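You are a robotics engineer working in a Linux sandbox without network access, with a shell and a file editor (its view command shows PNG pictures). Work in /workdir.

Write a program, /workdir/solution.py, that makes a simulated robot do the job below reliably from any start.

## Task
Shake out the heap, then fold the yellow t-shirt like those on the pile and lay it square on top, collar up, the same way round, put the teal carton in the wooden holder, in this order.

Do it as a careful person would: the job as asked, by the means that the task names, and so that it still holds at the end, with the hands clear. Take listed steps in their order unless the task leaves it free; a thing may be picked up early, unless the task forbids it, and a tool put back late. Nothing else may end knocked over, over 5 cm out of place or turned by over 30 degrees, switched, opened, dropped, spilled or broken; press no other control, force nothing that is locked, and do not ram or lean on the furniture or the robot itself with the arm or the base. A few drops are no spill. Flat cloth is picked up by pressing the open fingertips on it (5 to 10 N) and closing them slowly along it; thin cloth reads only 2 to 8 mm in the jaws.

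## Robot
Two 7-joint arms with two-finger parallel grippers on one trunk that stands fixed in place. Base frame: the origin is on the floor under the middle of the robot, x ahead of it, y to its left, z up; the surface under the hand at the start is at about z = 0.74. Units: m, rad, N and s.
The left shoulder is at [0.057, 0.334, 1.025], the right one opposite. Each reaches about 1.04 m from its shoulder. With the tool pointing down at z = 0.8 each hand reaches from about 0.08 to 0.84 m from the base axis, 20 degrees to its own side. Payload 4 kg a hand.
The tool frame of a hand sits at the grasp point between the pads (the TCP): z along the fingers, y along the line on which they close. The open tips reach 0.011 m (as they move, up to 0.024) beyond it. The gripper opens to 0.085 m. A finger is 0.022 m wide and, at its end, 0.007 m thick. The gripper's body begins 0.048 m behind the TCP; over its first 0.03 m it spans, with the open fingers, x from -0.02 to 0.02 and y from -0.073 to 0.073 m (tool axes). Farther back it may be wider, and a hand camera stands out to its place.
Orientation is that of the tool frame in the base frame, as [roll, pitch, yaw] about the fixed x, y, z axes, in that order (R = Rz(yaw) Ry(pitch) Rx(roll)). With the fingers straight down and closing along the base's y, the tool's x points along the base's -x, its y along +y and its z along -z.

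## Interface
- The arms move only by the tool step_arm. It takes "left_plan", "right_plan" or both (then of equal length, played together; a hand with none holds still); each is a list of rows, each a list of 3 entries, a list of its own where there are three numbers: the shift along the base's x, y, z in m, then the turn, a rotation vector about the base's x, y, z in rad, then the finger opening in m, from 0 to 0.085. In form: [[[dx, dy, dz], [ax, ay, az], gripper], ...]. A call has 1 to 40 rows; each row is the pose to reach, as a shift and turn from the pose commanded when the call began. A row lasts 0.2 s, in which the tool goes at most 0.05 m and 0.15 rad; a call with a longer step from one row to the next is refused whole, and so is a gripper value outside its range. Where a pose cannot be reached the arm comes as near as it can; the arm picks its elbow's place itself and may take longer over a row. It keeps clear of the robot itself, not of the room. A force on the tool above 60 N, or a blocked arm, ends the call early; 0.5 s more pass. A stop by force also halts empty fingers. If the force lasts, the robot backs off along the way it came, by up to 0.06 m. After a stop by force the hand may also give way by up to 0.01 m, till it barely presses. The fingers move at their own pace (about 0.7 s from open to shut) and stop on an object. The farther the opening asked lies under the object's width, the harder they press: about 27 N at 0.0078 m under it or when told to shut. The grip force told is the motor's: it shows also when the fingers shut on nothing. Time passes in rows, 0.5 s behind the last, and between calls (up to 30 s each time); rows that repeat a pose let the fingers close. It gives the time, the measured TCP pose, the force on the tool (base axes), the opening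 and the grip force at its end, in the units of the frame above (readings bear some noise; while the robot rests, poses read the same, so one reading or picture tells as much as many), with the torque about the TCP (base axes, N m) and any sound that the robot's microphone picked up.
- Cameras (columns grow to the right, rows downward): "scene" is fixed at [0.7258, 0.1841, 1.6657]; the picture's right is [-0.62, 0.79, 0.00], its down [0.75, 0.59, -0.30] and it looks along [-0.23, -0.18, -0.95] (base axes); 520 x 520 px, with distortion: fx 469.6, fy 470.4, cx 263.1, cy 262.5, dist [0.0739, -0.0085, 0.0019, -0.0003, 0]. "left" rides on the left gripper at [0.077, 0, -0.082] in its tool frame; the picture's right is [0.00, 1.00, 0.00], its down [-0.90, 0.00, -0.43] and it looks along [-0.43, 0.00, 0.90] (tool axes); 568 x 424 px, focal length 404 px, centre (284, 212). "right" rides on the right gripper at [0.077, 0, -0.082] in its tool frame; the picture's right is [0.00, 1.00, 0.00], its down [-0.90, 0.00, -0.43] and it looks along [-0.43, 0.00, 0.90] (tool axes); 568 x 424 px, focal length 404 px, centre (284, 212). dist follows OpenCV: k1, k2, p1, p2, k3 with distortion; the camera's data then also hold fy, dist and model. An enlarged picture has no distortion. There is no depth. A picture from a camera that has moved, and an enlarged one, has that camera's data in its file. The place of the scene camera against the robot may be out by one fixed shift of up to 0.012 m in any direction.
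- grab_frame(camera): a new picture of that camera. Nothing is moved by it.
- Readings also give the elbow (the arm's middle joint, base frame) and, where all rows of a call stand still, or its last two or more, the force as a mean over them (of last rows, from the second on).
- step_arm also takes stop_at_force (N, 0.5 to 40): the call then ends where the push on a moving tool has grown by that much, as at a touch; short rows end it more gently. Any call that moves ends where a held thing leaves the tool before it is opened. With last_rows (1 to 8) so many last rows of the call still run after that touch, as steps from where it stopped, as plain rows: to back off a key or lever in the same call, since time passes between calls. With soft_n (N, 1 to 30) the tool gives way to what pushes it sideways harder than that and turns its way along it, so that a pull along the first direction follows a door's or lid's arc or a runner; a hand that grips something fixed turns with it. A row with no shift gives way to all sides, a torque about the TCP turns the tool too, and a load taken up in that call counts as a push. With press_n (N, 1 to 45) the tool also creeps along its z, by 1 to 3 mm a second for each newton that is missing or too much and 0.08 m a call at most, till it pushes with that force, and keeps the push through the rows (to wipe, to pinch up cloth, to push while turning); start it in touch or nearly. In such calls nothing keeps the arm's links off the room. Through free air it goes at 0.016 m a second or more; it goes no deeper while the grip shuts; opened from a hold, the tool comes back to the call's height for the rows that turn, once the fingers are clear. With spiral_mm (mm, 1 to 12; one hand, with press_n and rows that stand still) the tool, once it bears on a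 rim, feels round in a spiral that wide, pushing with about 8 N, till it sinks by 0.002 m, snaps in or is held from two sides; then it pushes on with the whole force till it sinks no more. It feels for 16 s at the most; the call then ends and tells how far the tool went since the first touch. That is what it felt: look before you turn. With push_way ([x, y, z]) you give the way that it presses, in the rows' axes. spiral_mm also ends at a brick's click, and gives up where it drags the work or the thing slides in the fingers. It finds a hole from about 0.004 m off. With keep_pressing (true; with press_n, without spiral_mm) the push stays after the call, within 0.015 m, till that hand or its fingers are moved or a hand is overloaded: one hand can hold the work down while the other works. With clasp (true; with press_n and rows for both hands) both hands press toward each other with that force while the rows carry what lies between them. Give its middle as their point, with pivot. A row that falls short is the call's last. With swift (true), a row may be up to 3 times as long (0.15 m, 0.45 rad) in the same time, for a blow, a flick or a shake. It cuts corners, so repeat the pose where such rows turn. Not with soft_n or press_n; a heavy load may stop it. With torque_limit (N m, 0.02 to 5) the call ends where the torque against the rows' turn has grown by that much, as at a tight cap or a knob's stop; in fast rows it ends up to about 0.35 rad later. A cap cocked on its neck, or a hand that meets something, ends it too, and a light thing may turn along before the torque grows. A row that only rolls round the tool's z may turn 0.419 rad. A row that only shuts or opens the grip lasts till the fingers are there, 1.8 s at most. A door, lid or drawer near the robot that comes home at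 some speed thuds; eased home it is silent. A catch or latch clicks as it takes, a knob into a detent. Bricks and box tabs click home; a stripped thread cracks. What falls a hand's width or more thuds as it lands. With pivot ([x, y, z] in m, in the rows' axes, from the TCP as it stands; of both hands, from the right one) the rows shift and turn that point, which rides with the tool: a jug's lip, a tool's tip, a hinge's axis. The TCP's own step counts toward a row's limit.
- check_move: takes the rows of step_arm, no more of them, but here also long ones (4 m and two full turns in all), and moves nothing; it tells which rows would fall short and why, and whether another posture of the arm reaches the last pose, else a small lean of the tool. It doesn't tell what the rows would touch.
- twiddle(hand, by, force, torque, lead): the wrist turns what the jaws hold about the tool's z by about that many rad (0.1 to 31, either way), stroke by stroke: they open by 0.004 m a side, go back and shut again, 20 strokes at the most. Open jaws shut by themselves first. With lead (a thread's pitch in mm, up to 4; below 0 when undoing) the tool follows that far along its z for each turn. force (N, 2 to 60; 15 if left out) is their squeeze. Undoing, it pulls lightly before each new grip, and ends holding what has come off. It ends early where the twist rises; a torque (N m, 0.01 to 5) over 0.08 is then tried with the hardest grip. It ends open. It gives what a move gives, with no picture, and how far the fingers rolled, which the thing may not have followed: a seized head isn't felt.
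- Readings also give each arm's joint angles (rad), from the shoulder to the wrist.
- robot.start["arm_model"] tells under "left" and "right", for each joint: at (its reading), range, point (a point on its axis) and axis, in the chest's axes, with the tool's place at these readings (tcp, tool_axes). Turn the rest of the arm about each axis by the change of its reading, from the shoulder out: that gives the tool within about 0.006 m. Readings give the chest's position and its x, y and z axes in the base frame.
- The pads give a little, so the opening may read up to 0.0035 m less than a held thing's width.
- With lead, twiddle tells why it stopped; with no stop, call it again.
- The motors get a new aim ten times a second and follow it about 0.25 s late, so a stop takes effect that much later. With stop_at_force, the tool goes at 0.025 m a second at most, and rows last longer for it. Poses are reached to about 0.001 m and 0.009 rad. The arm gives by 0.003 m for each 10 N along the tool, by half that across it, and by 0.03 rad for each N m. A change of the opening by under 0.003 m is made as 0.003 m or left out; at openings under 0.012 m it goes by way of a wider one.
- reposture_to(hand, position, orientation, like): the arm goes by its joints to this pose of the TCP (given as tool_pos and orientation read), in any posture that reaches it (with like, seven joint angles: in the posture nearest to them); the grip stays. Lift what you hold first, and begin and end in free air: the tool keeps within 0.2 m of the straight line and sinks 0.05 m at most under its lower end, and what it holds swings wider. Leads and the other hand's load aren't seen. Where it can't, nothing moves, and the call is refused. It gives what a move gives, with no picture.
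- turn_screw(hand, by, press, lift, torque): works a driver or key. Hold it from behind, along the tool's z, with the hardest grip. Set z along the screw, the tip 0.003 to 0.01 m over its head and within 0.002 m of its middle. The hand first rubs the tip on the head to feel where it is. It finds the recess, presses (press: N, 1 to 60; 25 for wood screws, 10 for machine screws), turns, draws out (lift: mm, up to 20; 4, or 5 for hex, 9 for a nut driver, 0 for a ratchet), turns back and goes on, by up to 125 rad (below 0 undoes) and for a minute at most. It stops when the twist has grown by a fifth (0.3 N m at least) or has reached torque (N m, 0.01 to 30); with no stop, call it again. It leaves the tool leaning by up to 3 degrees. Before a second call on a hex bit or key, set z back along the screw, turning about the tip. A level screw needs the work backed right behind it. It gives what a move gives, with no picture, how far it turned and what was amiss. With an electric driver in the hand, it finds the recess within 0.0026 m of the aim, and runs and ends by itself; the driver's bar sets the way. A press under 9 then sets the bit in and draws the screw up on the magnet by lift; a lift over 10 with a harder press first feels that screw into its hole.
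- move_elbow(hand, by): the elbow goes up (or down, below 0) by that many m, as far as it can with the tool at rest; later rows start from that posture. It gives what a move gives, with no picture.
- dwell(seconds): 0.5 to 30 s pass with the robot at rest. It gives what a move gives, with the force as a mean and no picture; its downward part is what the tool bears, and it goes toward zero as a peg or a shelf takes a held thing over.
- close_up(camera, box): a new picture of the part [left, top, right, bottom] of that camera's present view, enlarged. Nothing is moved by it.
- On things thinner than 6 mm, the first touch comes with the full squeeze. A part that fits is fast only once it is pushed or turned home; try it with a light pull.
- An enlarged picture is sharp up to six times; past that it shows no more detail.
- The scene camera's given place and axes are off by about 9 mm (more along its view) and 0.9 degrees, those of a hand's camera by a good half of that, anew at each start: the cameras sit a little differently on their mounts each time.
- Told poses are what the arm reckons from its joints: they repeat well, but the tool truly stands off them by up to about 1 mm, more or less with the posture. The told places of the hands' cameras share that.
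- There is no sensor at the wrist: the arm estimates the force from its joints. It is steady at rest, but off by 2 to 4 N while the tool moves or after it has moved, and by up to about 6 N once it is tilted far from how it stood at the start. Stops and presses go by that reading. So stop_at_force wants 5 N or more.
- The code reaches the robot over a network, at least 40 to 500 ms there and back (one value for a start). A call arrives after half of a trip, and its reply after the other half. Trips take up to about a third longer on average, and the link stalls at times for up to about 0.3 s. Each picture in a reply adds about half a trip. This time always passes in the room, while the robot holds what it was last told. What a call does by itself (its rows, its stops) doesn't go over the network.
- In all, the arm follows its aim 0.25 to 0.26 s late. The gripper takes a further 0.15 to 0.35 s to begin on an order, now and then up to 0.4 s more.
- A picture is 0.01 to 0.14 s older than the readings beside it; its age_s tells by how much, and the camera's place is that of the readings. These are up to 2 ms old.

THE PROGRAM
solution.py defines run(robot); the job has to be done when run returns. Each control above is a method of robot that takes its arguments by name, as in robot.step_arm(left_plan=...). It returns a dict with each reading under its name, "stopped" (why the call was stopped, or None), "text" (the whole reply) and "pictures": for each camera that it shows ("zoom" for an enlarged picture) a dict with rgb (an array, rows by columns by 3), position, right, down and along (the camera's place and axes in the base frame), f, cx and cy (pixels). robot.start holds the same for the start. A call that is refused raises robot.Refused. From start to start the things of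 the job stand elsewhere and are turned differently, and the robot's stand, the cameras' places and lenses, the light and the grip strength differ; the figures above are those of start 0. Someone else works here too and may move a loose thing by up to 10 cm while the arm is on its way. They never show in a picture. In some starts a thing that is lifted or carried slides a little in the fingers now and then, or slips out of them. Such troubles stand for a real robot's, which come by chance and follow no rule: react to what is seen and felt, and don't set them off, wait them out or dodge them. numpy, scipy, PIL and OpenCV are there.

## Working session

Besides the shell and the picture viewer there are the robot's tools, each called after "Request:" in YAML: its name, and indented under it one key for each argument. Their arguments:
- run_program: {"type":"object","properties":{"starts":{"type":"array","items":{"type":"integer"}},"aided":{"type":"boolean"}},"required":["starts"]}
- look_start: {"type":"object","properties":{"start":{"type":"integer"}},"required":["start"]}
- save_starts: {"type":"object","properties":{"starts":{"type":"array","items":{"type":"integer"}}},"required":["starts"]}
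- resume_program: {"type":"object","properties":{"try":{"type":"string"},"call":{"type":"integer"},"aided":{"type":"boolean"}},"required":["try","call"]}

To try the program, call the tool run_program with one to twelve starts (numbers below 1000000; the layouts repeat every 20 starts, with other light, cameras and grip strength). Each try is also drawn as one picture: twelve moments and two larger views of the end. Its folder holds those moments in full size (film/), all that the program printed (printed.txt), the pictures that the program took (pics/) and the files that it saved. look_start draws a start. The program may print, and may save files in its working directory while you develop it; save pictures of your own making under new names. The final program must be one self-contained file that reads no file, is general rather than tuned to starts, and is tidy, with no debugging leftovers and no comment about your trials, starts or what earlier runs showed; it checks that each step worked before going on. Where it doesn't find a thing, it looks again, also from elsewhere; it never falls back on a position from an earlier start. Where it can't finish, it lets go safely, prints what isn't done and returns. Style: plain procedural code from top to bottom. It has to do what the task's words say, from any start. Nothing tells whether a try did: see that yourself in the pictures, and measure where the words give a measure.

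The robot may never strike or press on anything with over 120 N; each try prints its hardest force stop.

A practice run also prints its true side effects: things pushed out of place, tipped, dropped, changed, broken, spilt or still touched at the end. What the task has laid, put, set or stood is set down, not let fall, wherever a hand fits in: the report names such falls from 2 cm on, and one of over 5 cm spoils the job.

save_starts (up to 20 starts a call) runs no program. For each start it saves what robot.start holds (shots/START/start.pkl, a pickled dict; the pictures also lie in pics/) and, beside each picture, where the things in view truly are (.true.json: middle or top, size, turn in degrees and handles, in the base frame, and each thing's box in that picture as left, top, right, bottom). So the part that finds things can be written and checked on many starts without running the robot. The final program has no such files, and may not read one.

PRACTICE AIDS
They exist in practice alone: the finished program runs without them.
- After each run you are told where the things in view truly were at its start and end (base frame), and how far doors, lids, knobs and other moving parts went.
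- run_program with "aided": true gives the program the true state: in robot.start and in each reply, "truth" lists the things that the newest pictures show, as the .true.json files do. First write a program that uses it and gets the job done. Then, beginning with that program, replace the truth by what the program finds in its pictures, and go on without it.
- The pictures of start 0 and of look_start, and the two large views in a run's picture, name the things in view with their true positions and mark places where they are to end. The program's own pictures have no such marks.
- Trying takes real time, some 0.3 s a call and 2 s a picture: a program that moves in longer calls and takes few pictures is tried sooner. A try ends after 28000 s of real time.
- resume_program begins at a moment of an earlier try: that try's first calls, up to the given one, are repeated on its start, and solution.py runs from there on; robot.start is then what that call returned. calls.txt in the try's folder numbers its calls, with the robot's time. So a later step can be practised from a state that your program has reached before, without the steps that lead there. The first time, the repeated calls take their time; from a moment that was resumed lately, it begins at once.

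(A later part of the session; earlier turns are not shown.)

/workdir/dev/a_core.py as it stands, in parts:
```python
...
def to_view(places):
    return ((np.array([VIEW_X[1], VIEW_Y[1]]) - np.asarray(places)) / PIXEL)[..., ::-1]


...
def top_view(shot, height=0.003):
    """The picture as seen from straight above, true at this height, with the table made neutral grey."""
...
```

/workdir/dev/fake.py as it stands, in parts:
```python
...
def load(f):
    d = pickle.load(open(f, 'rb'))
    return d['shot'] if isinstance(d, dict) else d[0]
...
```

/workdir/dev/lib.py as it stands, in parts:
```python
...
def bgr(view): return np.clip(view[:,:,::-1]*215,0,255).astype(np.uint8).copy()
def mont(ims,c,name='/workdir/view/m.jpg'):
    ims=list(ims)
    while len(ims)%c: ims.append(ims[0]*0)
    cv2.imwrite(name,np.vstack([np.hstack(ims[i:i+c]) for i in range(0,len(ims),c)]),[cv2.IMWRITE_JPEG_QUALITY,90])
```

```bash
cd /workdir; cat dev/old/b_cloth.py | sed -n '/^def grip_at/,$p'; cat dev/e7.py; cat dev/fake.py dev/lib.py dev/r.sh dev/grid.py dev/show.py dev/mk.sh; cat dev/e14.py
```

```text
def grip_at(corner, inset=0.014):
    return corner[0] - inset * corner[1], corner[1]

def run(robot):
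    begin(robot)
    for hand in HANDS:
        settle_posture(hand)
    last = None
    for it in range(5):
        view, mask = look_at_table()
        cs = corners(mask)
        length = max(np.linalg.norm(a[0] - b[0]) for a in cs for b in cs)
        zoom = picture('right', [120, 40, 448, 286])
        options = []
        if length < 0.38:
            for c in cs:
                for hand in HANDS:
                    cost, poses = plan_pinch({hand: grip_at(c)})
                    options.append((0.2 * cost + 10 * c[2] - (10 * c[0][0] if it else 0), poses, [c]))
        else:
            for a, b in zip(cs, cs[1:] + cs[:1]):
                d = np.linalg.norm(a[0] - b[0])
                if 0.18 < d < 0.44:
                    for p, q in ((a, b), (b, a)):
                        if abs(wrap(bearing(p[0] - q[0]) - np.pi / 2)) < 1.9:
                            cost, poses = plan_pinch({'left': grip_at(p), 'right': grip_at(q)})
                            options.append((0.2 * cost + 8 * (a[2] + b[2]) + 5 * abs(d - 0.3) + (2 if max(a[0][0], b[0][0]) < 0.58 else 0), poses, [p, q]))
        if not options: break
        cost, poses, used = min(options, key=lambda o: o[0])
        dump('look', bot['shot'], view, [np.array([c[0], c[0] + 0.03 * c[1]]) for c in used] + [c[0] for c in cs], zoom=zoom)
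        log('IT', it, 'area %.3f length %.3f' % (area(mask), length), cost)
        if it == 4 or poses is None: break
        if not pinch(poses):
            log('MISSED')
            let_go(list(poses), [0, 0]); continue
        if len(poses) == 1:
            hand, = poses
            trail_out(hand, poses[hand][2])
        else:
            spread_out({h: poses[h][2] for h in poses})
"""kinematics-free stand-in to catch plain errors: poses are reached exactly, pictures are stored ones"""
import json, glob, pickle, sys, os, numpy as np, time
from scipy.spatial.transform import Rotation as Rot
class Fake:
    class Refused(Exception): pass
    def __init__(s, shots):
        s.start = pickle.load(open('/workdir/shots/0/start.pkl', 'rb')); s.r = dict(s.start); s.shots = shots; s.k = 0
    def reposture_to(s, hand, position, orientation, like=None):
        s.r[hand + '_tool_pos'] = position; s.r[hand + '_orientation'] = orientation; return dict(s.r)
    def step_arm(s, left_plan=None, right_plan=None, swift=False, **k):
        for h, pl in (('left', left_plan), ('right', right_plan)):
            if pl is None: continue
            assert 1 <= len(pl) <= 40
            p, R = np.zeros(3), Rot.identity()
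            for d, a, g in pl:
                assert np.linalg.norm(d - p) <= (0.15 if swift else 0.05) + 1e-9, (d, p)
                assert (Rot.from_rotvec(a) * R.inv()).magnitude() <= (0.45 if swift else 0.15)
                assert 0 <= g <= 0.085
                p, R = np.array(d), Rot.from_rotvec(a)
            if 'stop_at_force' in k: p = p * 0.1; s.r['stopped'] = 'touch'
            else: s.r['stopped'] = None
            s.r[h + '_tool_pos'] = (s.r[h + '_tool_pos'] + p).tolist()
            s.r[h + '_orientation'] = (R * Rot.from_euler('xyz', s.r[h + '_orientation'])).as_euler('xyz').tolist()
            s.r[h + '_opening'] = max(g, 0.003)
        s.r['time'] += 0.2 * len(left_plan or right_plan) + 0.5
        return dict(s.r)
    def dwell(s, seconds): return dict(s.r)
    def grab_frame(s, camera):
        if camera == 'scene': return dict(s.r, pictures=s.start['pictures'], truth=json.load(open(glob.glob('/workdir/shots/0/pics/*scene.true.json')[0]))['things'])
        s.k += 1
        return dict(s.r, pictures={camera: s.shots[min(s.k - 1, len(s.shots) - 1)]})
    def close_up(s, camera, box): return dict(s.r, pictures={'zoom': s.shots[min(max(s.k - 1, 0), len(s.shots) - 1)]})
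def load(f):
    d = pickle.load(open(f, 'rb'))
    return d['shot'] if isinstance(d, dict) else d[0]
if __name__ == '__main__':
    shots = [load(f) for f in sys.argv[1:]]
    os.makedirs('/tmp/fake', exist_ok=True); os.chdir('/tmp/fake'); sys.path.insert(0, '/workdir')
    import solution
    t = time.time(); solution.run(Fake(shots)); print('ok', time.time() - t)
import os,sys,glob,pickle
_cwd=os.getcwd(); os.makedirs('/tmp/fake',exist_ok=True); os.chdir('/tmp/fake')
exec(''.join(open(f).read() for f in sorted(glob.glob('/workdir/dev/[a-h]_*.py'))))
os.chdir(_cwd)
def load(f): return pickle.load(open(f,'rb'))
def bgr(view): return np.clip(view[:,:,::-1]*215,0,255).astype(np.uint8).copy()
def mont(ims,c,name='/workdir/view/m.jpg'):
    ims=list(ims)
    while len(ims)%c: ims.append(ims[0]*0)
    cv2.imwrite(name,np.vstack([np.hstack(ims[i:i+c]) for i in range(0,len(ims),c)]),[cv2.IMWRITE_JPEG_QUALITY,90])
#!/bin/bash
# usage: r.sh width [pattern]  : montage + short log of the last run
cd /workdir; date; d=$(ls -d runs/* | tail -1); n=$(basename $d | cut -c1-3); python3 dev/grid.py $n "${2:-look|mid}" ${1:-400}
grep -v -e '^  rows' -e 'e0.00[0-9] r0.0[0-3].*\] $' -e '^DUMP.*mid' $d/log.txt | cut -c1-220; tail -3 $d/calls.txt | head -1; tail -5 $d/printed.txt
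import sys,glob,os,cv2,numpy as np,re
run=sys.argv[1]; pat=sys.argv[2]; w=int(sys.argv[3]) if len(sys.argv)>3 else 260
only=sys.argv[4].split(',') if len(sys.argv)>4 else None
rows=[]
for d in sorted(glob.glob(f'/workdir/runs/{run}_start*'),key=lambda s:int(s.split('start')[1])):
    if only and d.split('start')[1] not in only: continue
    fs=[f for f in sorted(glob.glob(d+'/*.png'),key=os.path.basename) if re.search(pat,os.path.basename(f))]
    ims=[]
    for f in fs:
        i=cv2.imread(f); h=int(w*310/340); k=min(w/i.shape[1],h/i.shape[0]); i=cv2.resize(i,None,fx=k,fy=k,interpolation=cv2.INTER_AREA if k<1 else cv2.INTER_CUBIC)
        c=np.zeros((h,w,3),np.uint8); c[:i.shape[0],:i.shape[1]]=i[:h,:w]
        cv2.putText(c,d.split('start')[1]+' '+os.path.basename(f)[:-4],(2,h-4),0,0.42,(0,0,255),1); ims.append(c)
    if ims: rows.append(ims)
n=max(map(len,rows)); per=max(1,2000//(n*w)) 
if n*w>2000:
    c=2000//w; rows=[r[i:i+c] for r in rows for i in range(0,len(r),c)]; n=c
R=[np.hstack(r+[np.zeros_like(r[0])]*(n-len(r))) for r in rows]
while len(R)%per: R.append(np.zeros_like(R[0]))
cv2.imwrite('/workdir/view/m.jpg',np.vstack([np.hstack(R[i:i+per]) for i in range(0,len(R),per)]),[cv2.IMWRITE_JPEG_QUALITY,90])
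import sys,pickle,cv2,numpy as np
ims=[]
for f in sys.argv[2:]:
    d=pickle.load(open(f,'rb')); s=d.get('zoom') or d['shot']
    ims.append(cv2.resize(s['rgb'][:,:,::-1],(760,568),interpolation=cv2.INTER_CUBIC))
c=int(sys.argv[1])
while len(ims)%c: ims.append(ims[0]*0)
cv2.imwrite('view/m.jpg',np.vstack([np.hstack(ims[i:i+c]) for i in range(0,len(ims),c)]))
#!/bin/bash
cd /workdir; cat dev/[a-h]_*.py "$@" > solution.py

def snap(name):
    r = bot['robot'].grab_frame(camera='left')
    pickle.dump(dict(shot=r['pictures']['left'], truth=r['truth']), open(name + '.pkl', 'wb'))
    return {t['name']: t for t in r['truth']}

def run(robot):
    begin(robot)
    settle_posture('left')
    move({'left': (np.array([0.53, 0.33, 1.15]), aim(0, 0.5), OPEN)}, pace=0.09)
    t = snap('a')
    move({'left': (np.array([0.53, 0.47, 1.15]), aim(0, 0.5), OPEN)}, pace=0.09)
    snap('b')
    c, h = t['teal carton'], t['wooden holder']
    move({'left': (at(c['centre'], 0.13), aim(np.radians(c['yaw'])), OPEN)}, pace=0.09)
    snap('c')
    move({'left': (at(h['top'], 0.13), aim(np.radians(h['yaw'])), OPEN)}, pace=0.09)
    snap('h')
```

```bash
cd /workdir; python3 - <<'E'
import pickle,pprint
d=pickle.load(open('runs/015_start4/14_look.pkl','rb'))
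pprint.pprint(d['truth'],width=200)
E
ls runs/009_start4 runs/015_start4 runs/016_start1
```

```text
{'folded yellow t-shirt': {'centre': [0.651, 0.442, 0.78], 'foot_top_z': [0.77, 0.791], 'name': 'folded yellow t-shirt', 'size': [0.189, 0.229, 0.021], 'tilt': 0, 'yaw': -96.0},
 'pile board': {'centre': [0.651, 0.401, 0.753], 'foot_top_z': [0.74, 0.767], 'name': 'pile board', 'size': [0.32, 0.27, 0.027], 'tilt': 0, 'yaw': -97.0},
 'teal carton': {'centre': [0.562, 0.289, 0.763], 'foot_top_z': [0.749, 0.777], 'name': 'teal carton', 'size': [0.038, 0.07, 0.028], 'tilt': 0, 'yaw': -93.0},
 'wooden holder': {'name': 'wooden holder', 'size': [0.056, 0.096], 'top': [0.706, 0.272, 0.753], 'yaw': -97.0},
 'yellow t-shirt': {'centre': [0.632, 0.444, 0.797],
                    'corners': [[0.521, 0.342, 0.797], [0.738, 0.311, 0.781], [0.759, 0.546, 0.793], [0.548, 0.574, 0.778]],
                    'lies_open': 0.41,
                    'name': 'yellow t-shirt',
                    'neck': [0.766, 0.403, 0.787],
                    'own_corners': [[0.642, 0.546, 0.751], [0.642, 0.351, 0.769], [0.676, 0.381, 0.793], [0.72, 0.453, 0.794]],
                    'top_z': 0.825}}
runs/009_start4:
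01_look.pkl
01_look.png
02_hang.pkl
02_hang.png
03_look.pkl
03_look.png
04_hang.pkl
04_hang.png
05_look.pkl
05_look.png
06_hang.pkl
06_hang.png
07_look.pkl
07_look.png
08_hang.pkl
08_hang.png
09_look.pkl
09_look.png
calls.txt
film
film.png
log.txt
pics
printed.txt
solution.py

runs/015_start4:
01_look.pkl
01_look.png
02_look.pkl
02_look.png
03_look.pkl
03_look.png
04_look.pkl
04_look.png
05_look.pkl
05_look.png
06_mid.pkl
06_mid.png
07_mid.pkl
07_mid.png
08_look.pkl
08_look.png
09_mid.pkl
09_mid.png
10_mid.pkl
10_mid.png
11_mid.pkl
11_mid.png
12_mid.pkl
12_mid.png
13_mid.pkl
13_mid.png
14_look.pkl
14_look.png
15_mid.pkl
15_mid.png
calls.txt
film
film.png
log.txt
pics
printed.txt
solution.py

runs/016_start1:
a.pkl
b.pkl
c.pkl
calls.txt
film
film.png
h.pkl
log.txt
pics
printed.txt
solution.py
```

```bash
cd /workdir; cat dev/old/b_cloth.py | sed -n '/^def shake/,$p'; python3 dev/grid.py 015 'look|mid' 390
```

```text
def shake(hands):
    """Jerk the hanging shirt up and down, to and fro."""
    jerks = [np.array([0.05, 0, -0.09]), np.array([0.05, 0, -0.09]), np.zeros(3), np.zeros(3)] * 3
    return move({hand: [(bot["goal"][hand][0] + jerk, None, None) for jerk in jerks] for hand in hands}, pace=0.14)


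def trail_out(hand, yaw):
    """Let the shirt hang from one hand, shake it, and lay it out lengthwise."""
    yaws = {hand: yaw}
    start, end = np.array([0.87, LAY_Y - 0.15 * -SIDE[hand]]), np.array([0.50, LAY_Y + 0.15 * -SIDE[hand]])
    here = place(hand)[:2]
    rise = [at(here, 0.12), at(0.7 * here + 0.3 * start, 0.32), at(start - [0.07, 0], 0.6)]
    move(carry({hand: rise}, yaws))
    shake([hand])
    dump('hang', picture('scene'))  #DBG
    path = [at(start + share * (end - start), 0.5 - share * 0.46) for share in np.linspace(0, 1, 5)]
    move(carry({hand: path}, yaws))
    let_go([hand], 0.04 * unit(end - start))


def hold_line(x, height, width):
    return {hand: at([x, LAY_Y + SIDE[hand] * width / 2], height) for hand in HANDS}


def spread_out(yaws):
    """Lift the shirt by two points, pull it taut, shake it, and lay it out toward the robot."""
    line = (place("left") - place("right"))[:2]
    middle, width = (place("left") + place("right"))[:2] / 2, np.linalg.norm(line)
    swing = wrap(np.pi / 2 - bearing(line))
    stations = {hand: [] for hand in HANDS}
    for share, height in ((0, 0.12), (0.25, 0.24), (0.5, 0.34), (0.75, 0.44), (1, 0.52)):
        centre = middle + share * (np.array([0.74, LAY_Y]) - middle)
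        half = 0.47 * width * heading(bearing(line) + share * swing)
        points = {hand: at(centre + SIDE[hand] * half, height) for hand in HANDS}
        axes = clear_axes(points, {hand: np.clip(yaws[hand] + share * swing, -2.0, 2.0) for hand in HANDS})
        for hand in HANDS:
            stations[hand].append((points[hand], axes[hand], None))
    yaws = {hand: np.clip(yaws[hand] + swing, -2.0, 2.0) for hand in HANDS}
    log('gaps', [round(float(arm_gap({h: stations[h][k] for h in HANDS})), 3) for k in range(5)])  #DBG
    move(stations)
    extra = (0.54 - width) / 2
    move({hand: (bot["goal"][hand][0] + [0, SIDE[hand] * extra, 0], None, None) for hand in HANDS},
         pace=0.003, stop_at_force=5)
    width = place("left")[1] - place("right")[1] - 0.012
    log('WIDTH', width)  #DBG
    move(carry({hand: [point] for hand, point in hold_line(0.78, 0.54, width).items()}, yaws))
    shake(HANDS)
    dump('hang', picture('scene'))  #DBG
    path = [hold_line(0.91 + share * (LAY_X - 0.91), 0.42 - share * 0.385, width) for share in np.linspace(0, 1, 5)]
    move(carry({hand: [line[hand] for line in path] for hand in HANDS}, yaws), pace=0.04)
    let_go(HANDS, [-0.04, 0])


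def look_at_table():
    """Top view and mask of the loose shirt."""
    move({"left": rest_pose("left"), "right": (np.array([0.53, LAY_Y, 1.3]), aim(0, 0.55), OPEN)}, pace=0.09)
    shot = picture("right")
    view = top_view(shot)
    found = blobs(yellow(view) & (GRID[..., 1] < 0.27), 0.005)
    bot['shot'] = shot  #DBG
    return view, found[0]


def corners(mask):
    """The corners of the shirt's hull in order, each as (place, way out, share of cloth around it)."""
    hull = cv2.convexHull(outline(mask).astype(np.float32))
    found = []
    cloth = GRID[mask]
    for point in cv2.approxPolyDP(hull, 0.014, True)[:, 0]:
        near = cloth[np.linalg.norm(cloth - point, axis=1) < 0.05]
        found.append((point.astype(float), unit(point - near.mean(axis=0)), len(near) * PIXEL ** 2 / (np.pi * 0.05 ** 2)))
    return found


def grip_at(corner, inset=0.014):
    return corner[0] - inset * corner[1], corner[1]
```

View /workdir/view/m.jpg

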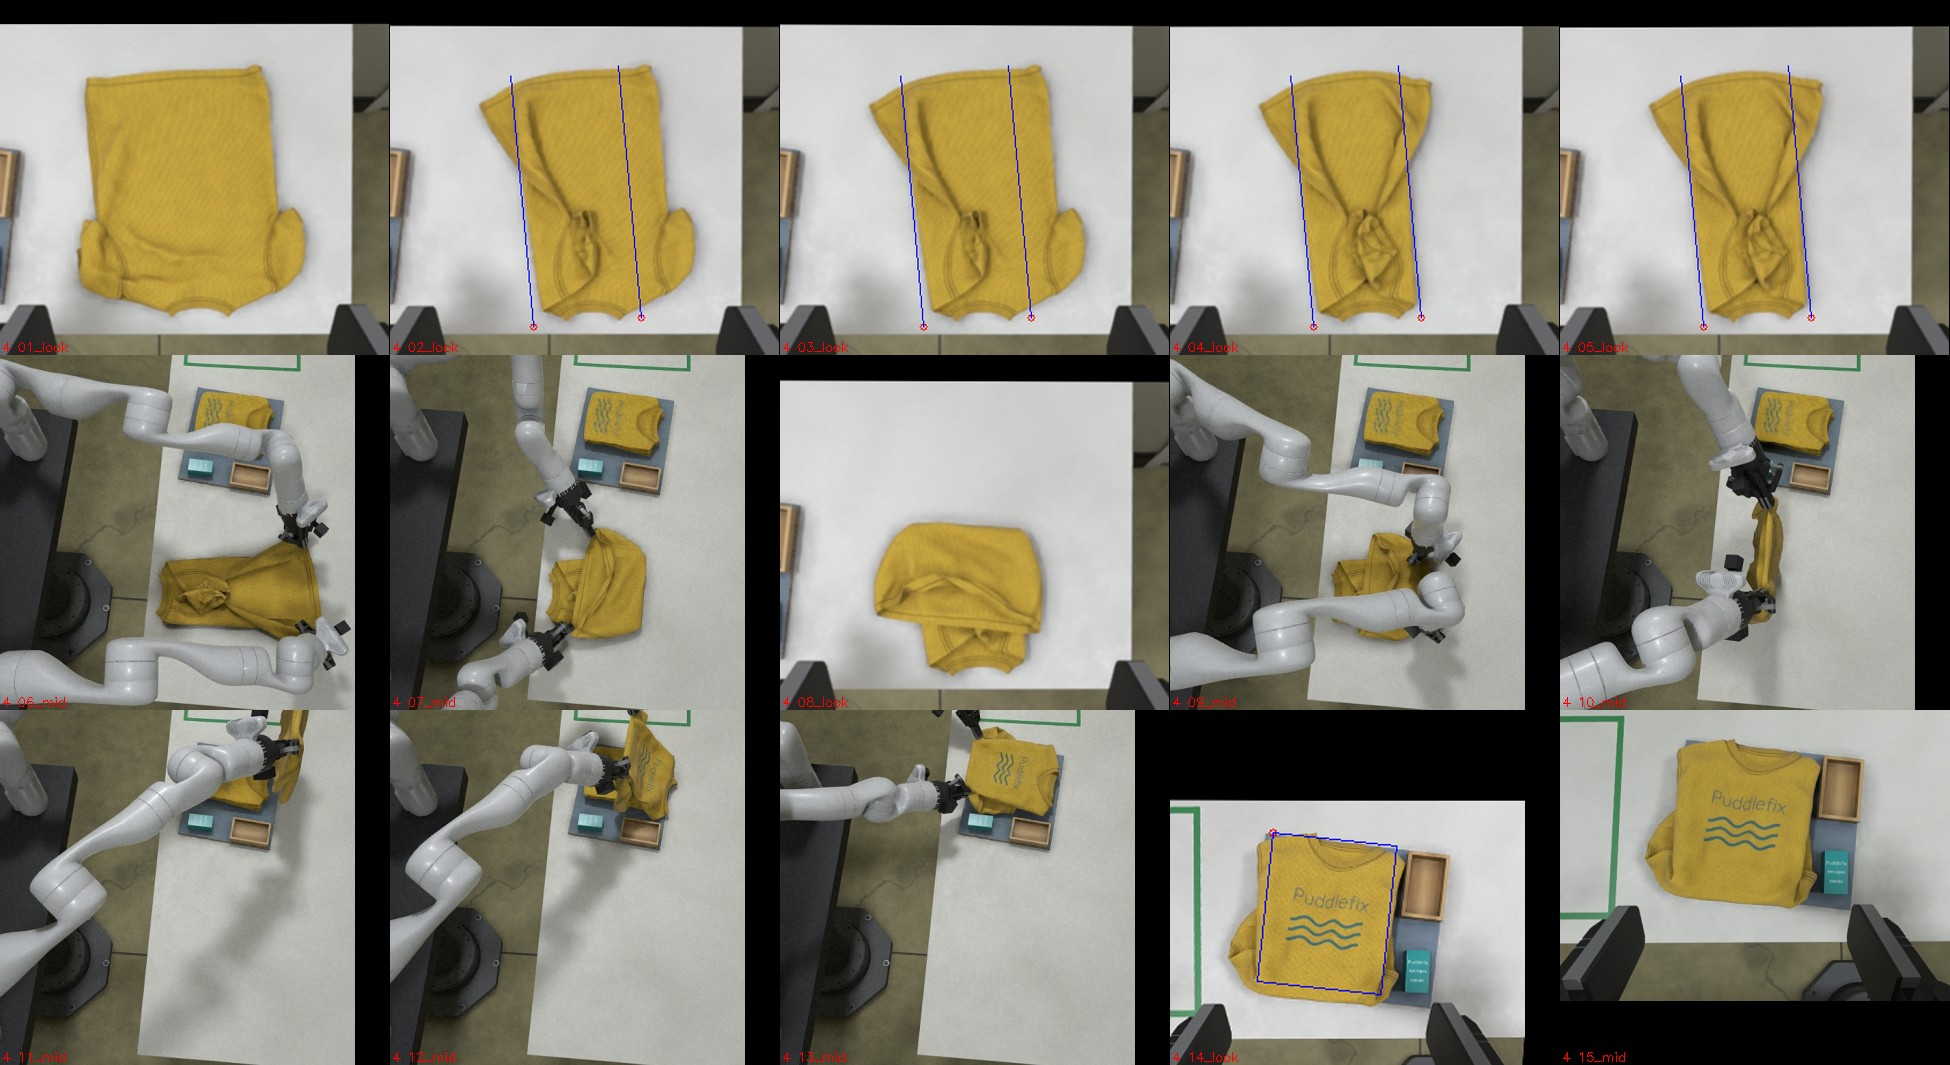

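```bash
cd /workdir; python3 dev/grid.py '01[012]' 'look' 280; cat dev/e8.py | head -60; for d in runs/01[012]*; do grep DUMP $d/log.txt | grep look | sed 's/.*lies_open/lies_open/' | tr '\n' ' '; echo; done
```

```text
def edge_at(mask, frame, along, side):
    """The outermost place of the cloth on one side at this distance from the collar, in the frame."""
    points = into_frame(frame, outline(mask))
    points = points[abs(points[:, 0] - along) < 0.008]
    return np.array([along, side * (side * points[:, 1]).max()])


def leaning(hand, point, yaw, lean):
    """Tool axes with the tips swung by the vector lean, or as near to that as the hand reaches."""
    for more in np.arange(0, 1.5, 0.05):
        swing = lean + more * heading(outward(hand, point))
        axes = aim(yaw, np.linalg.norm(swing), bearing(swing))
        if arm_joints(hand, point, axes):
            break
    return axes


def fold_over(poses, targets, rise, lean, opening):
    stations = {hand: [] for hand in poses}
    ways = {hand: targets[hand] - poses[hand][0][:2] for hand in poses}
    for share in np.linspace(0, 1, 7)[1:]:
        for hand in poses:
            span = np.linalg.norm(ways[hand])
            spot = poses[hand][0][:2] + (0.5 - 0.5 * np.cos(np.pi * share)) * 0.5 * ways[hand] + 0.5 * share * ways[hand]
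            height = rise * span * np.sin(np.pi * share) + 0.015 * share
            axes = leaning(hand, at(spot, height + 0.02), poses[hand][2], -lean * share * unit(ways[hand]))
            stations[hand].append((at(spot, height) - fingertips(axes, 0), axes, None))
        log('gap', arm_gap({h: stations[h][-1] for h in poses}))
    move({h: s[:3] for h, s in stations.items()}, pace=0.025)
    dump('mid', picture('scene', [20, 150, 280, 410]))
    move({h: s[3:] for h, s in stations.items()}, pace=0.025)
    dump('mid', picture('scene', [20, 150, 280, 410]))
    move({hand: (None, None, opening) for hand in poses})
    move({hand: [(bot["goal"][hand][0] + np.append(0.025 * unit(ways[hand]), 0.02), None, None),
                 (bot["goal"][hand][0] + np.append(0.025 * unit(ways[hand]), 0.08), None, None)] for hand in poses})


def fold_side(mask, frame, side):
    hem = into_frame(frame, outline(mask))[:, 0].min()
    hand = "left" if side > 0 else "right"
    out = side * left_of(heading(frame[2]))
    opening, inset = 0.035, 0.008
    for along in (-0.125, hem + 0.04):
        p = edge_at(mask, frame, along, side)
        cost, poses = plan_pinch({hand: (from_frame(frame, p) - inset * out, out)}, opening)
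        log('pinched', pinch(poses, opening))
        dump('mid', picture('scene', [20, 150, 280, 410]))
        fold_over(poses, {hand: from_frame(frame, [p[0], side * (2 * 0.09 + 0.012) - p[1]])}, 0.4, 0.6, 0.03)
        view, mask = look_at_table()
        dump('look', bot['shot'], view, [from_frame(frame, [[0, s * 0.0945], [-0.44, s * 0.0945]]) for s in (1, -1)], zoom=picture('right', [120, 40, 448, 330]))


def run(robot):
    begin(robot)
    view, mask = look_at_table()
    frame, fit = fit_pattern(mask, [0])
    marks = [from_frame(frame, [[0, s * 0.0945], [-0.44, s * 0.0945]]) for s in (1, -1)]
    dump('look', bot['shot'], view, marks, zoom=picture('right', [120, 40, 448, 330]))
lies_open': 0.92, 'top_z': 0.762} lies_open': 0.74, 'top_z': 0.772} lies_open': 0.7, 'top_z': 0.782} lies_open': 0.54, 'top_z': 0.789} lies_open': 0.53, 'top_z': 0.788} 
lies_open': 0.53, 'top_z': 0.788} lies_open': 0.28, 'top_z': 0.79} 
lies_open': 0.28, 'top_z': 0.79} lies_open': 0.24, 'top_z': 0.857} 
```

View /workdir/view/m.jpg

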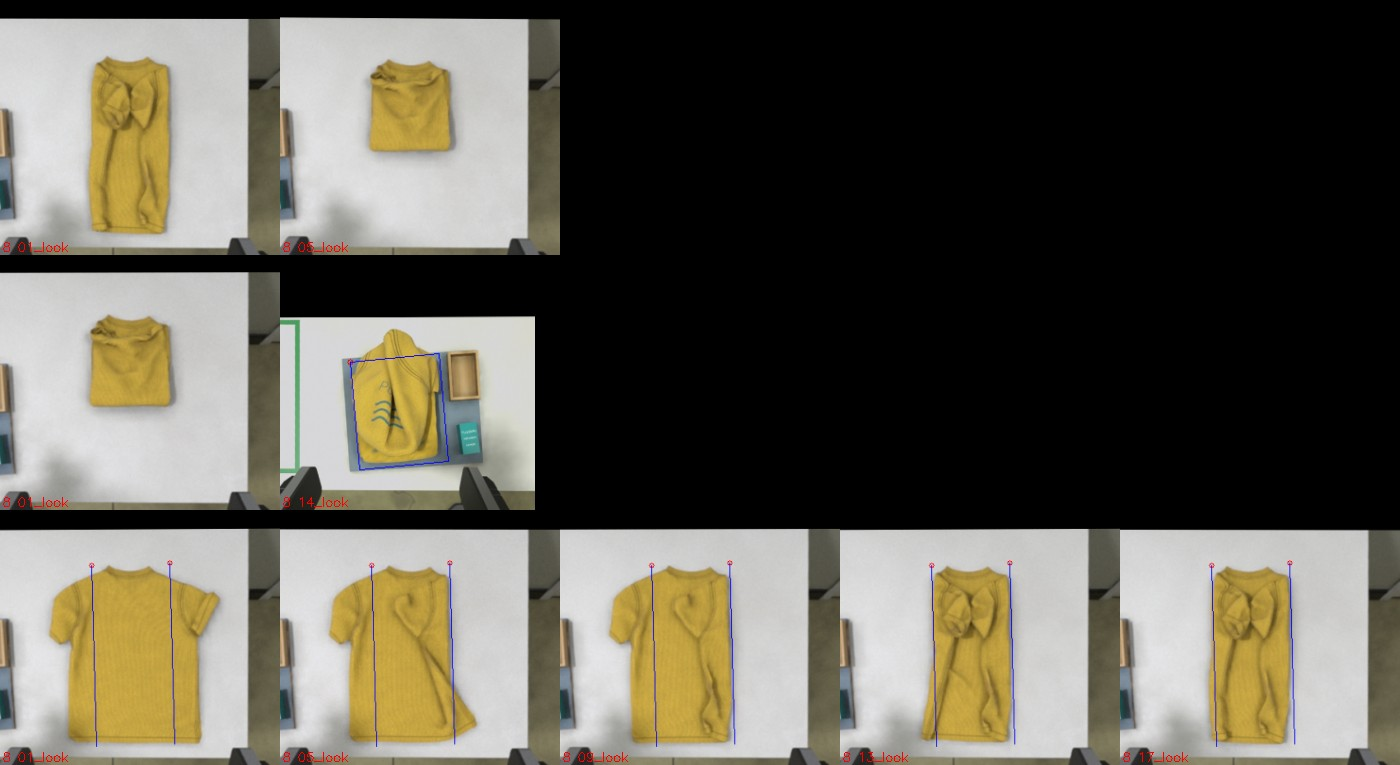

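```bash
cd /workdir; python3 - <<'E'
import pickle,cv2,numpy as np
ims=[]
for f,box in (('runs/010_start8/01_look.pkl',None),('runs/010_start8/05_look.pkl',None),('runs/010_start8/17_look.pkl',None),('runs/015_start4/01_look.pkl',None)):
    d=pickle.load(open(f,'rb')); s=d['zoom']['rgb'][:,:,::-1]
    ims.append(cv2.resize(s,(700,620),interpolation=cv2.INTER_CUBIC))
cv2.imwrite('view/m.jpg',np.vstack([np.hstack(ims[:2]),np.hstack(ims[2:])]))
E
```

```text
(no output)
```

View /workdir/view/m.jpg

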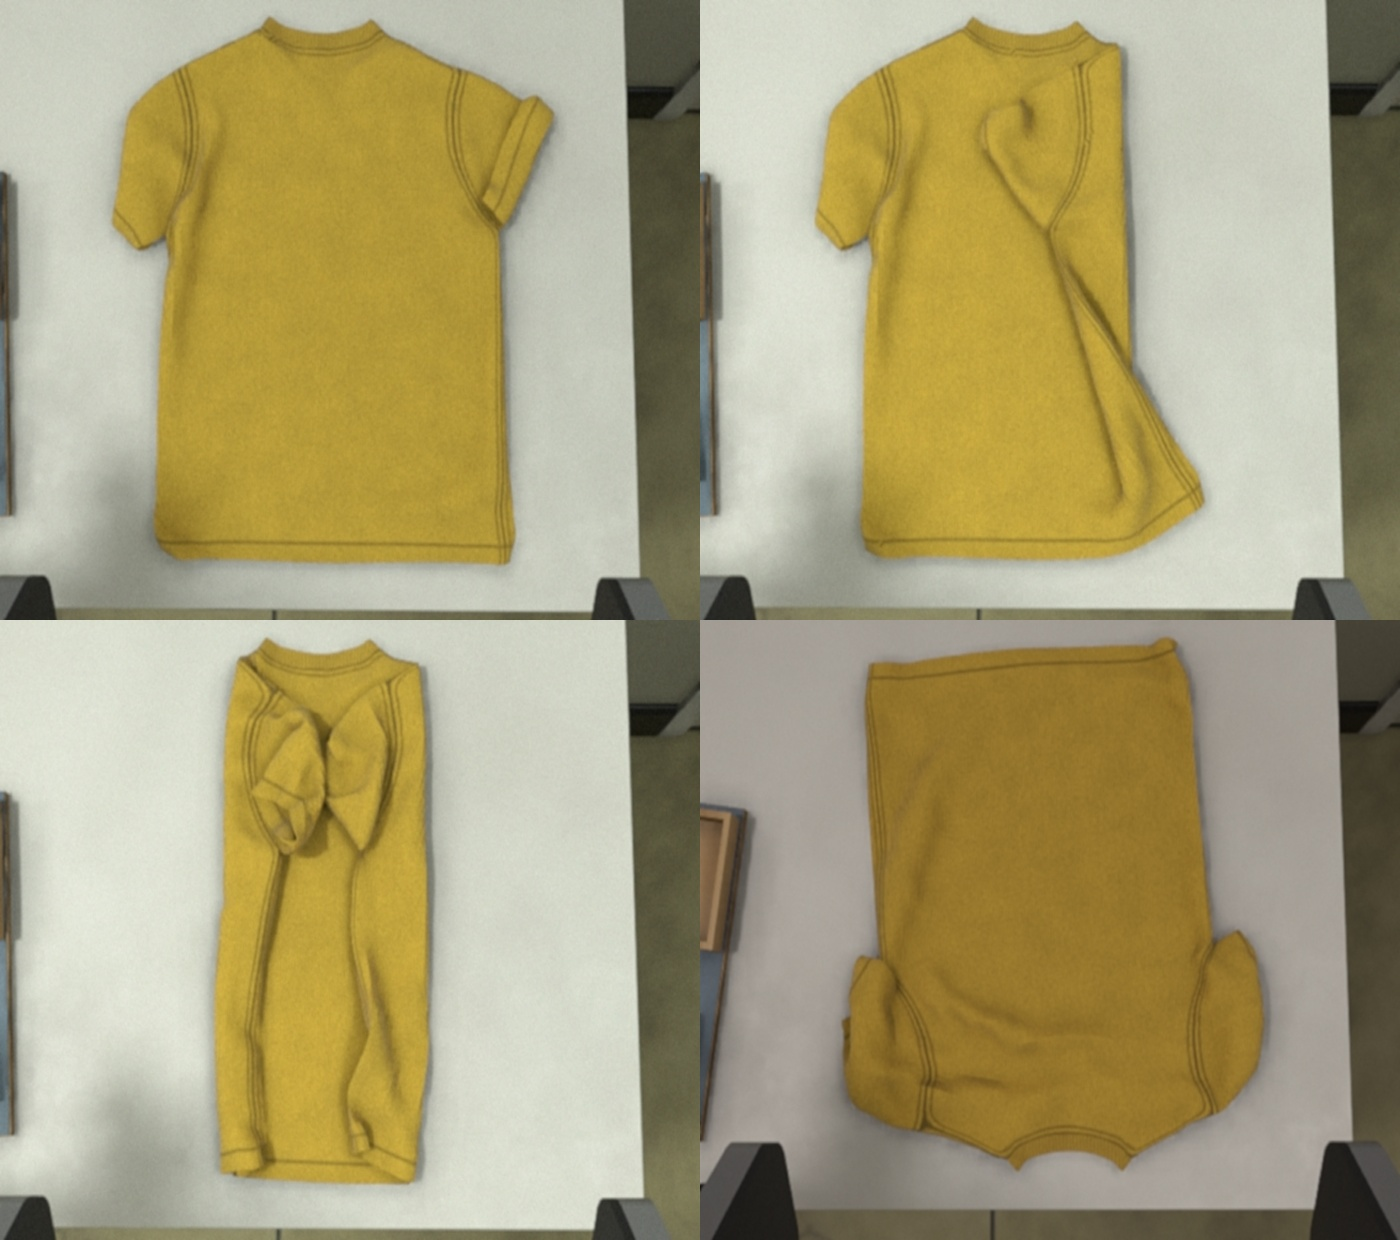

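```bash
cd /workdir; cat > /tmp/p1.py <<'E'
exec(open('/workdir/dev/lib.py').read())
ims=[]
for s in (1,2,3,5,7,9,10,13,16,17,18,19):
    d=load(f'runs/016_start{s}/a.pkl'); v=top_view(d['shot'],0.03)
    T={t['name']:t for t in sorted(d['truth'],key=lambda t:t.get('centre',[0,0,0])[2])}
    c=T['pile board']['centre']; q=np.round(to_view(c[:2])).astype(int)
    im=bgr(v)[q[1]-95:q[1]+95,q[0]-100:q[0]+110]
    ims.append(cv2.resize(im,None,fx=2.2,fy=2.2,interpolation=cv2.INTER_CUBIC))
    print(s,[ (k[:8],t['size'],t.get('foot_top_z')) for k,t in T.items() if 'size' in t and k!='pile board'], len([t for t in d['truth'] if t['name'].startswith('folded')]))
mont(ims,4)
E
python3 /tmp/p1.py
```

```text
1 [('wooden h', [0.056, 0.096], None), ('folded y', [0.189, 0.229, 0.021], [0.77, 0.791]), ('teal car', [0.038, 0.07, 0.028], [0.749, 0.777])] 2
2 [('wooden h', [0.056, 0.096], None), ('folded y', [0.189, 0.229, 0.021], [0.77, 0.791]), ('teal car', [0.038, 0.07, 0.028], [0.749, 0.777])] 2
3 [('wooden h', [0.056, 0.096], None), ('folded y', [0.189, 0.229, 0.021], [0.77, 0.791]), ('teal car', [0.038, 0.07, 0.028], [0.749, 0.777])] 2
5 [('wooden h', [0.056, 0.096], None), ('folded y', [0.189, 0.229, 0.021], [0.77, 0.791]), ('teal car', [0.038, 0.07, 0.028], [0.749, 0.777])] 2
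7 [('wooden h', [0.056, 0.096], None), ('folded y', [0.189, 0.229, 0.021], [0.77, 0.791]), ('teal car', [0.038, 0.07, 0.028], [0.749, 0.777])] 2
9 [('wooden h', [0.056, 0.096], None), ('folded y', [0.189, 0.229, 0.021], [0.77, 0.791]), ('teal car', [0.038, 0.07, 0.028], [0.749, 0.777])] 2
10 [('wooden h', [0.056, 0.096], None), ('folded y', [0.189, 0.229, 0.021], [0.77, 0.791]), ('teal car', [0.038, 0.07, 0.028], [0.749, 0.777])] 2
13 [('wooden h', [0.056, 0.096], None), ('folded y', [0.189, 0.229, 0.021], [0.77, 0.791]), ('teal car', [0.038, 0.07, 0.028], [0.749, 0.777])] 2
16 [('wooden h', [0.056, 0.096], None), ('folded y', [0.189, 0.229, 0.021], [0.77, 0.791]), ('teal car', [0.038, 0.07, 0.028], [0.749, 0.777])] 2
17 [('wooden h', [0.056, 0.096], None), ('folded y', [0.189, 0.229, 0.021], [0.77, 0.791]), ('teal car', [0.038, 0.07, 0.028], [0.749, 0.777])] 2
18 [('wooden h', [0.056, 0.096], None), ('folded y', [0.189, 0.229, 0.021], [0.77, 0.791]), ('teal car', [0.038, 0.07, 0.028], [0.749, 0.777])] 2
19 [('wooden h', [0.056, 0.096], None), ('folded y', [0.189, 0.229, 0.021], [0.77, 0.791]), ('teal car', [0.038, 0.07, 0.028], [0.749, 0.777])] 2
```

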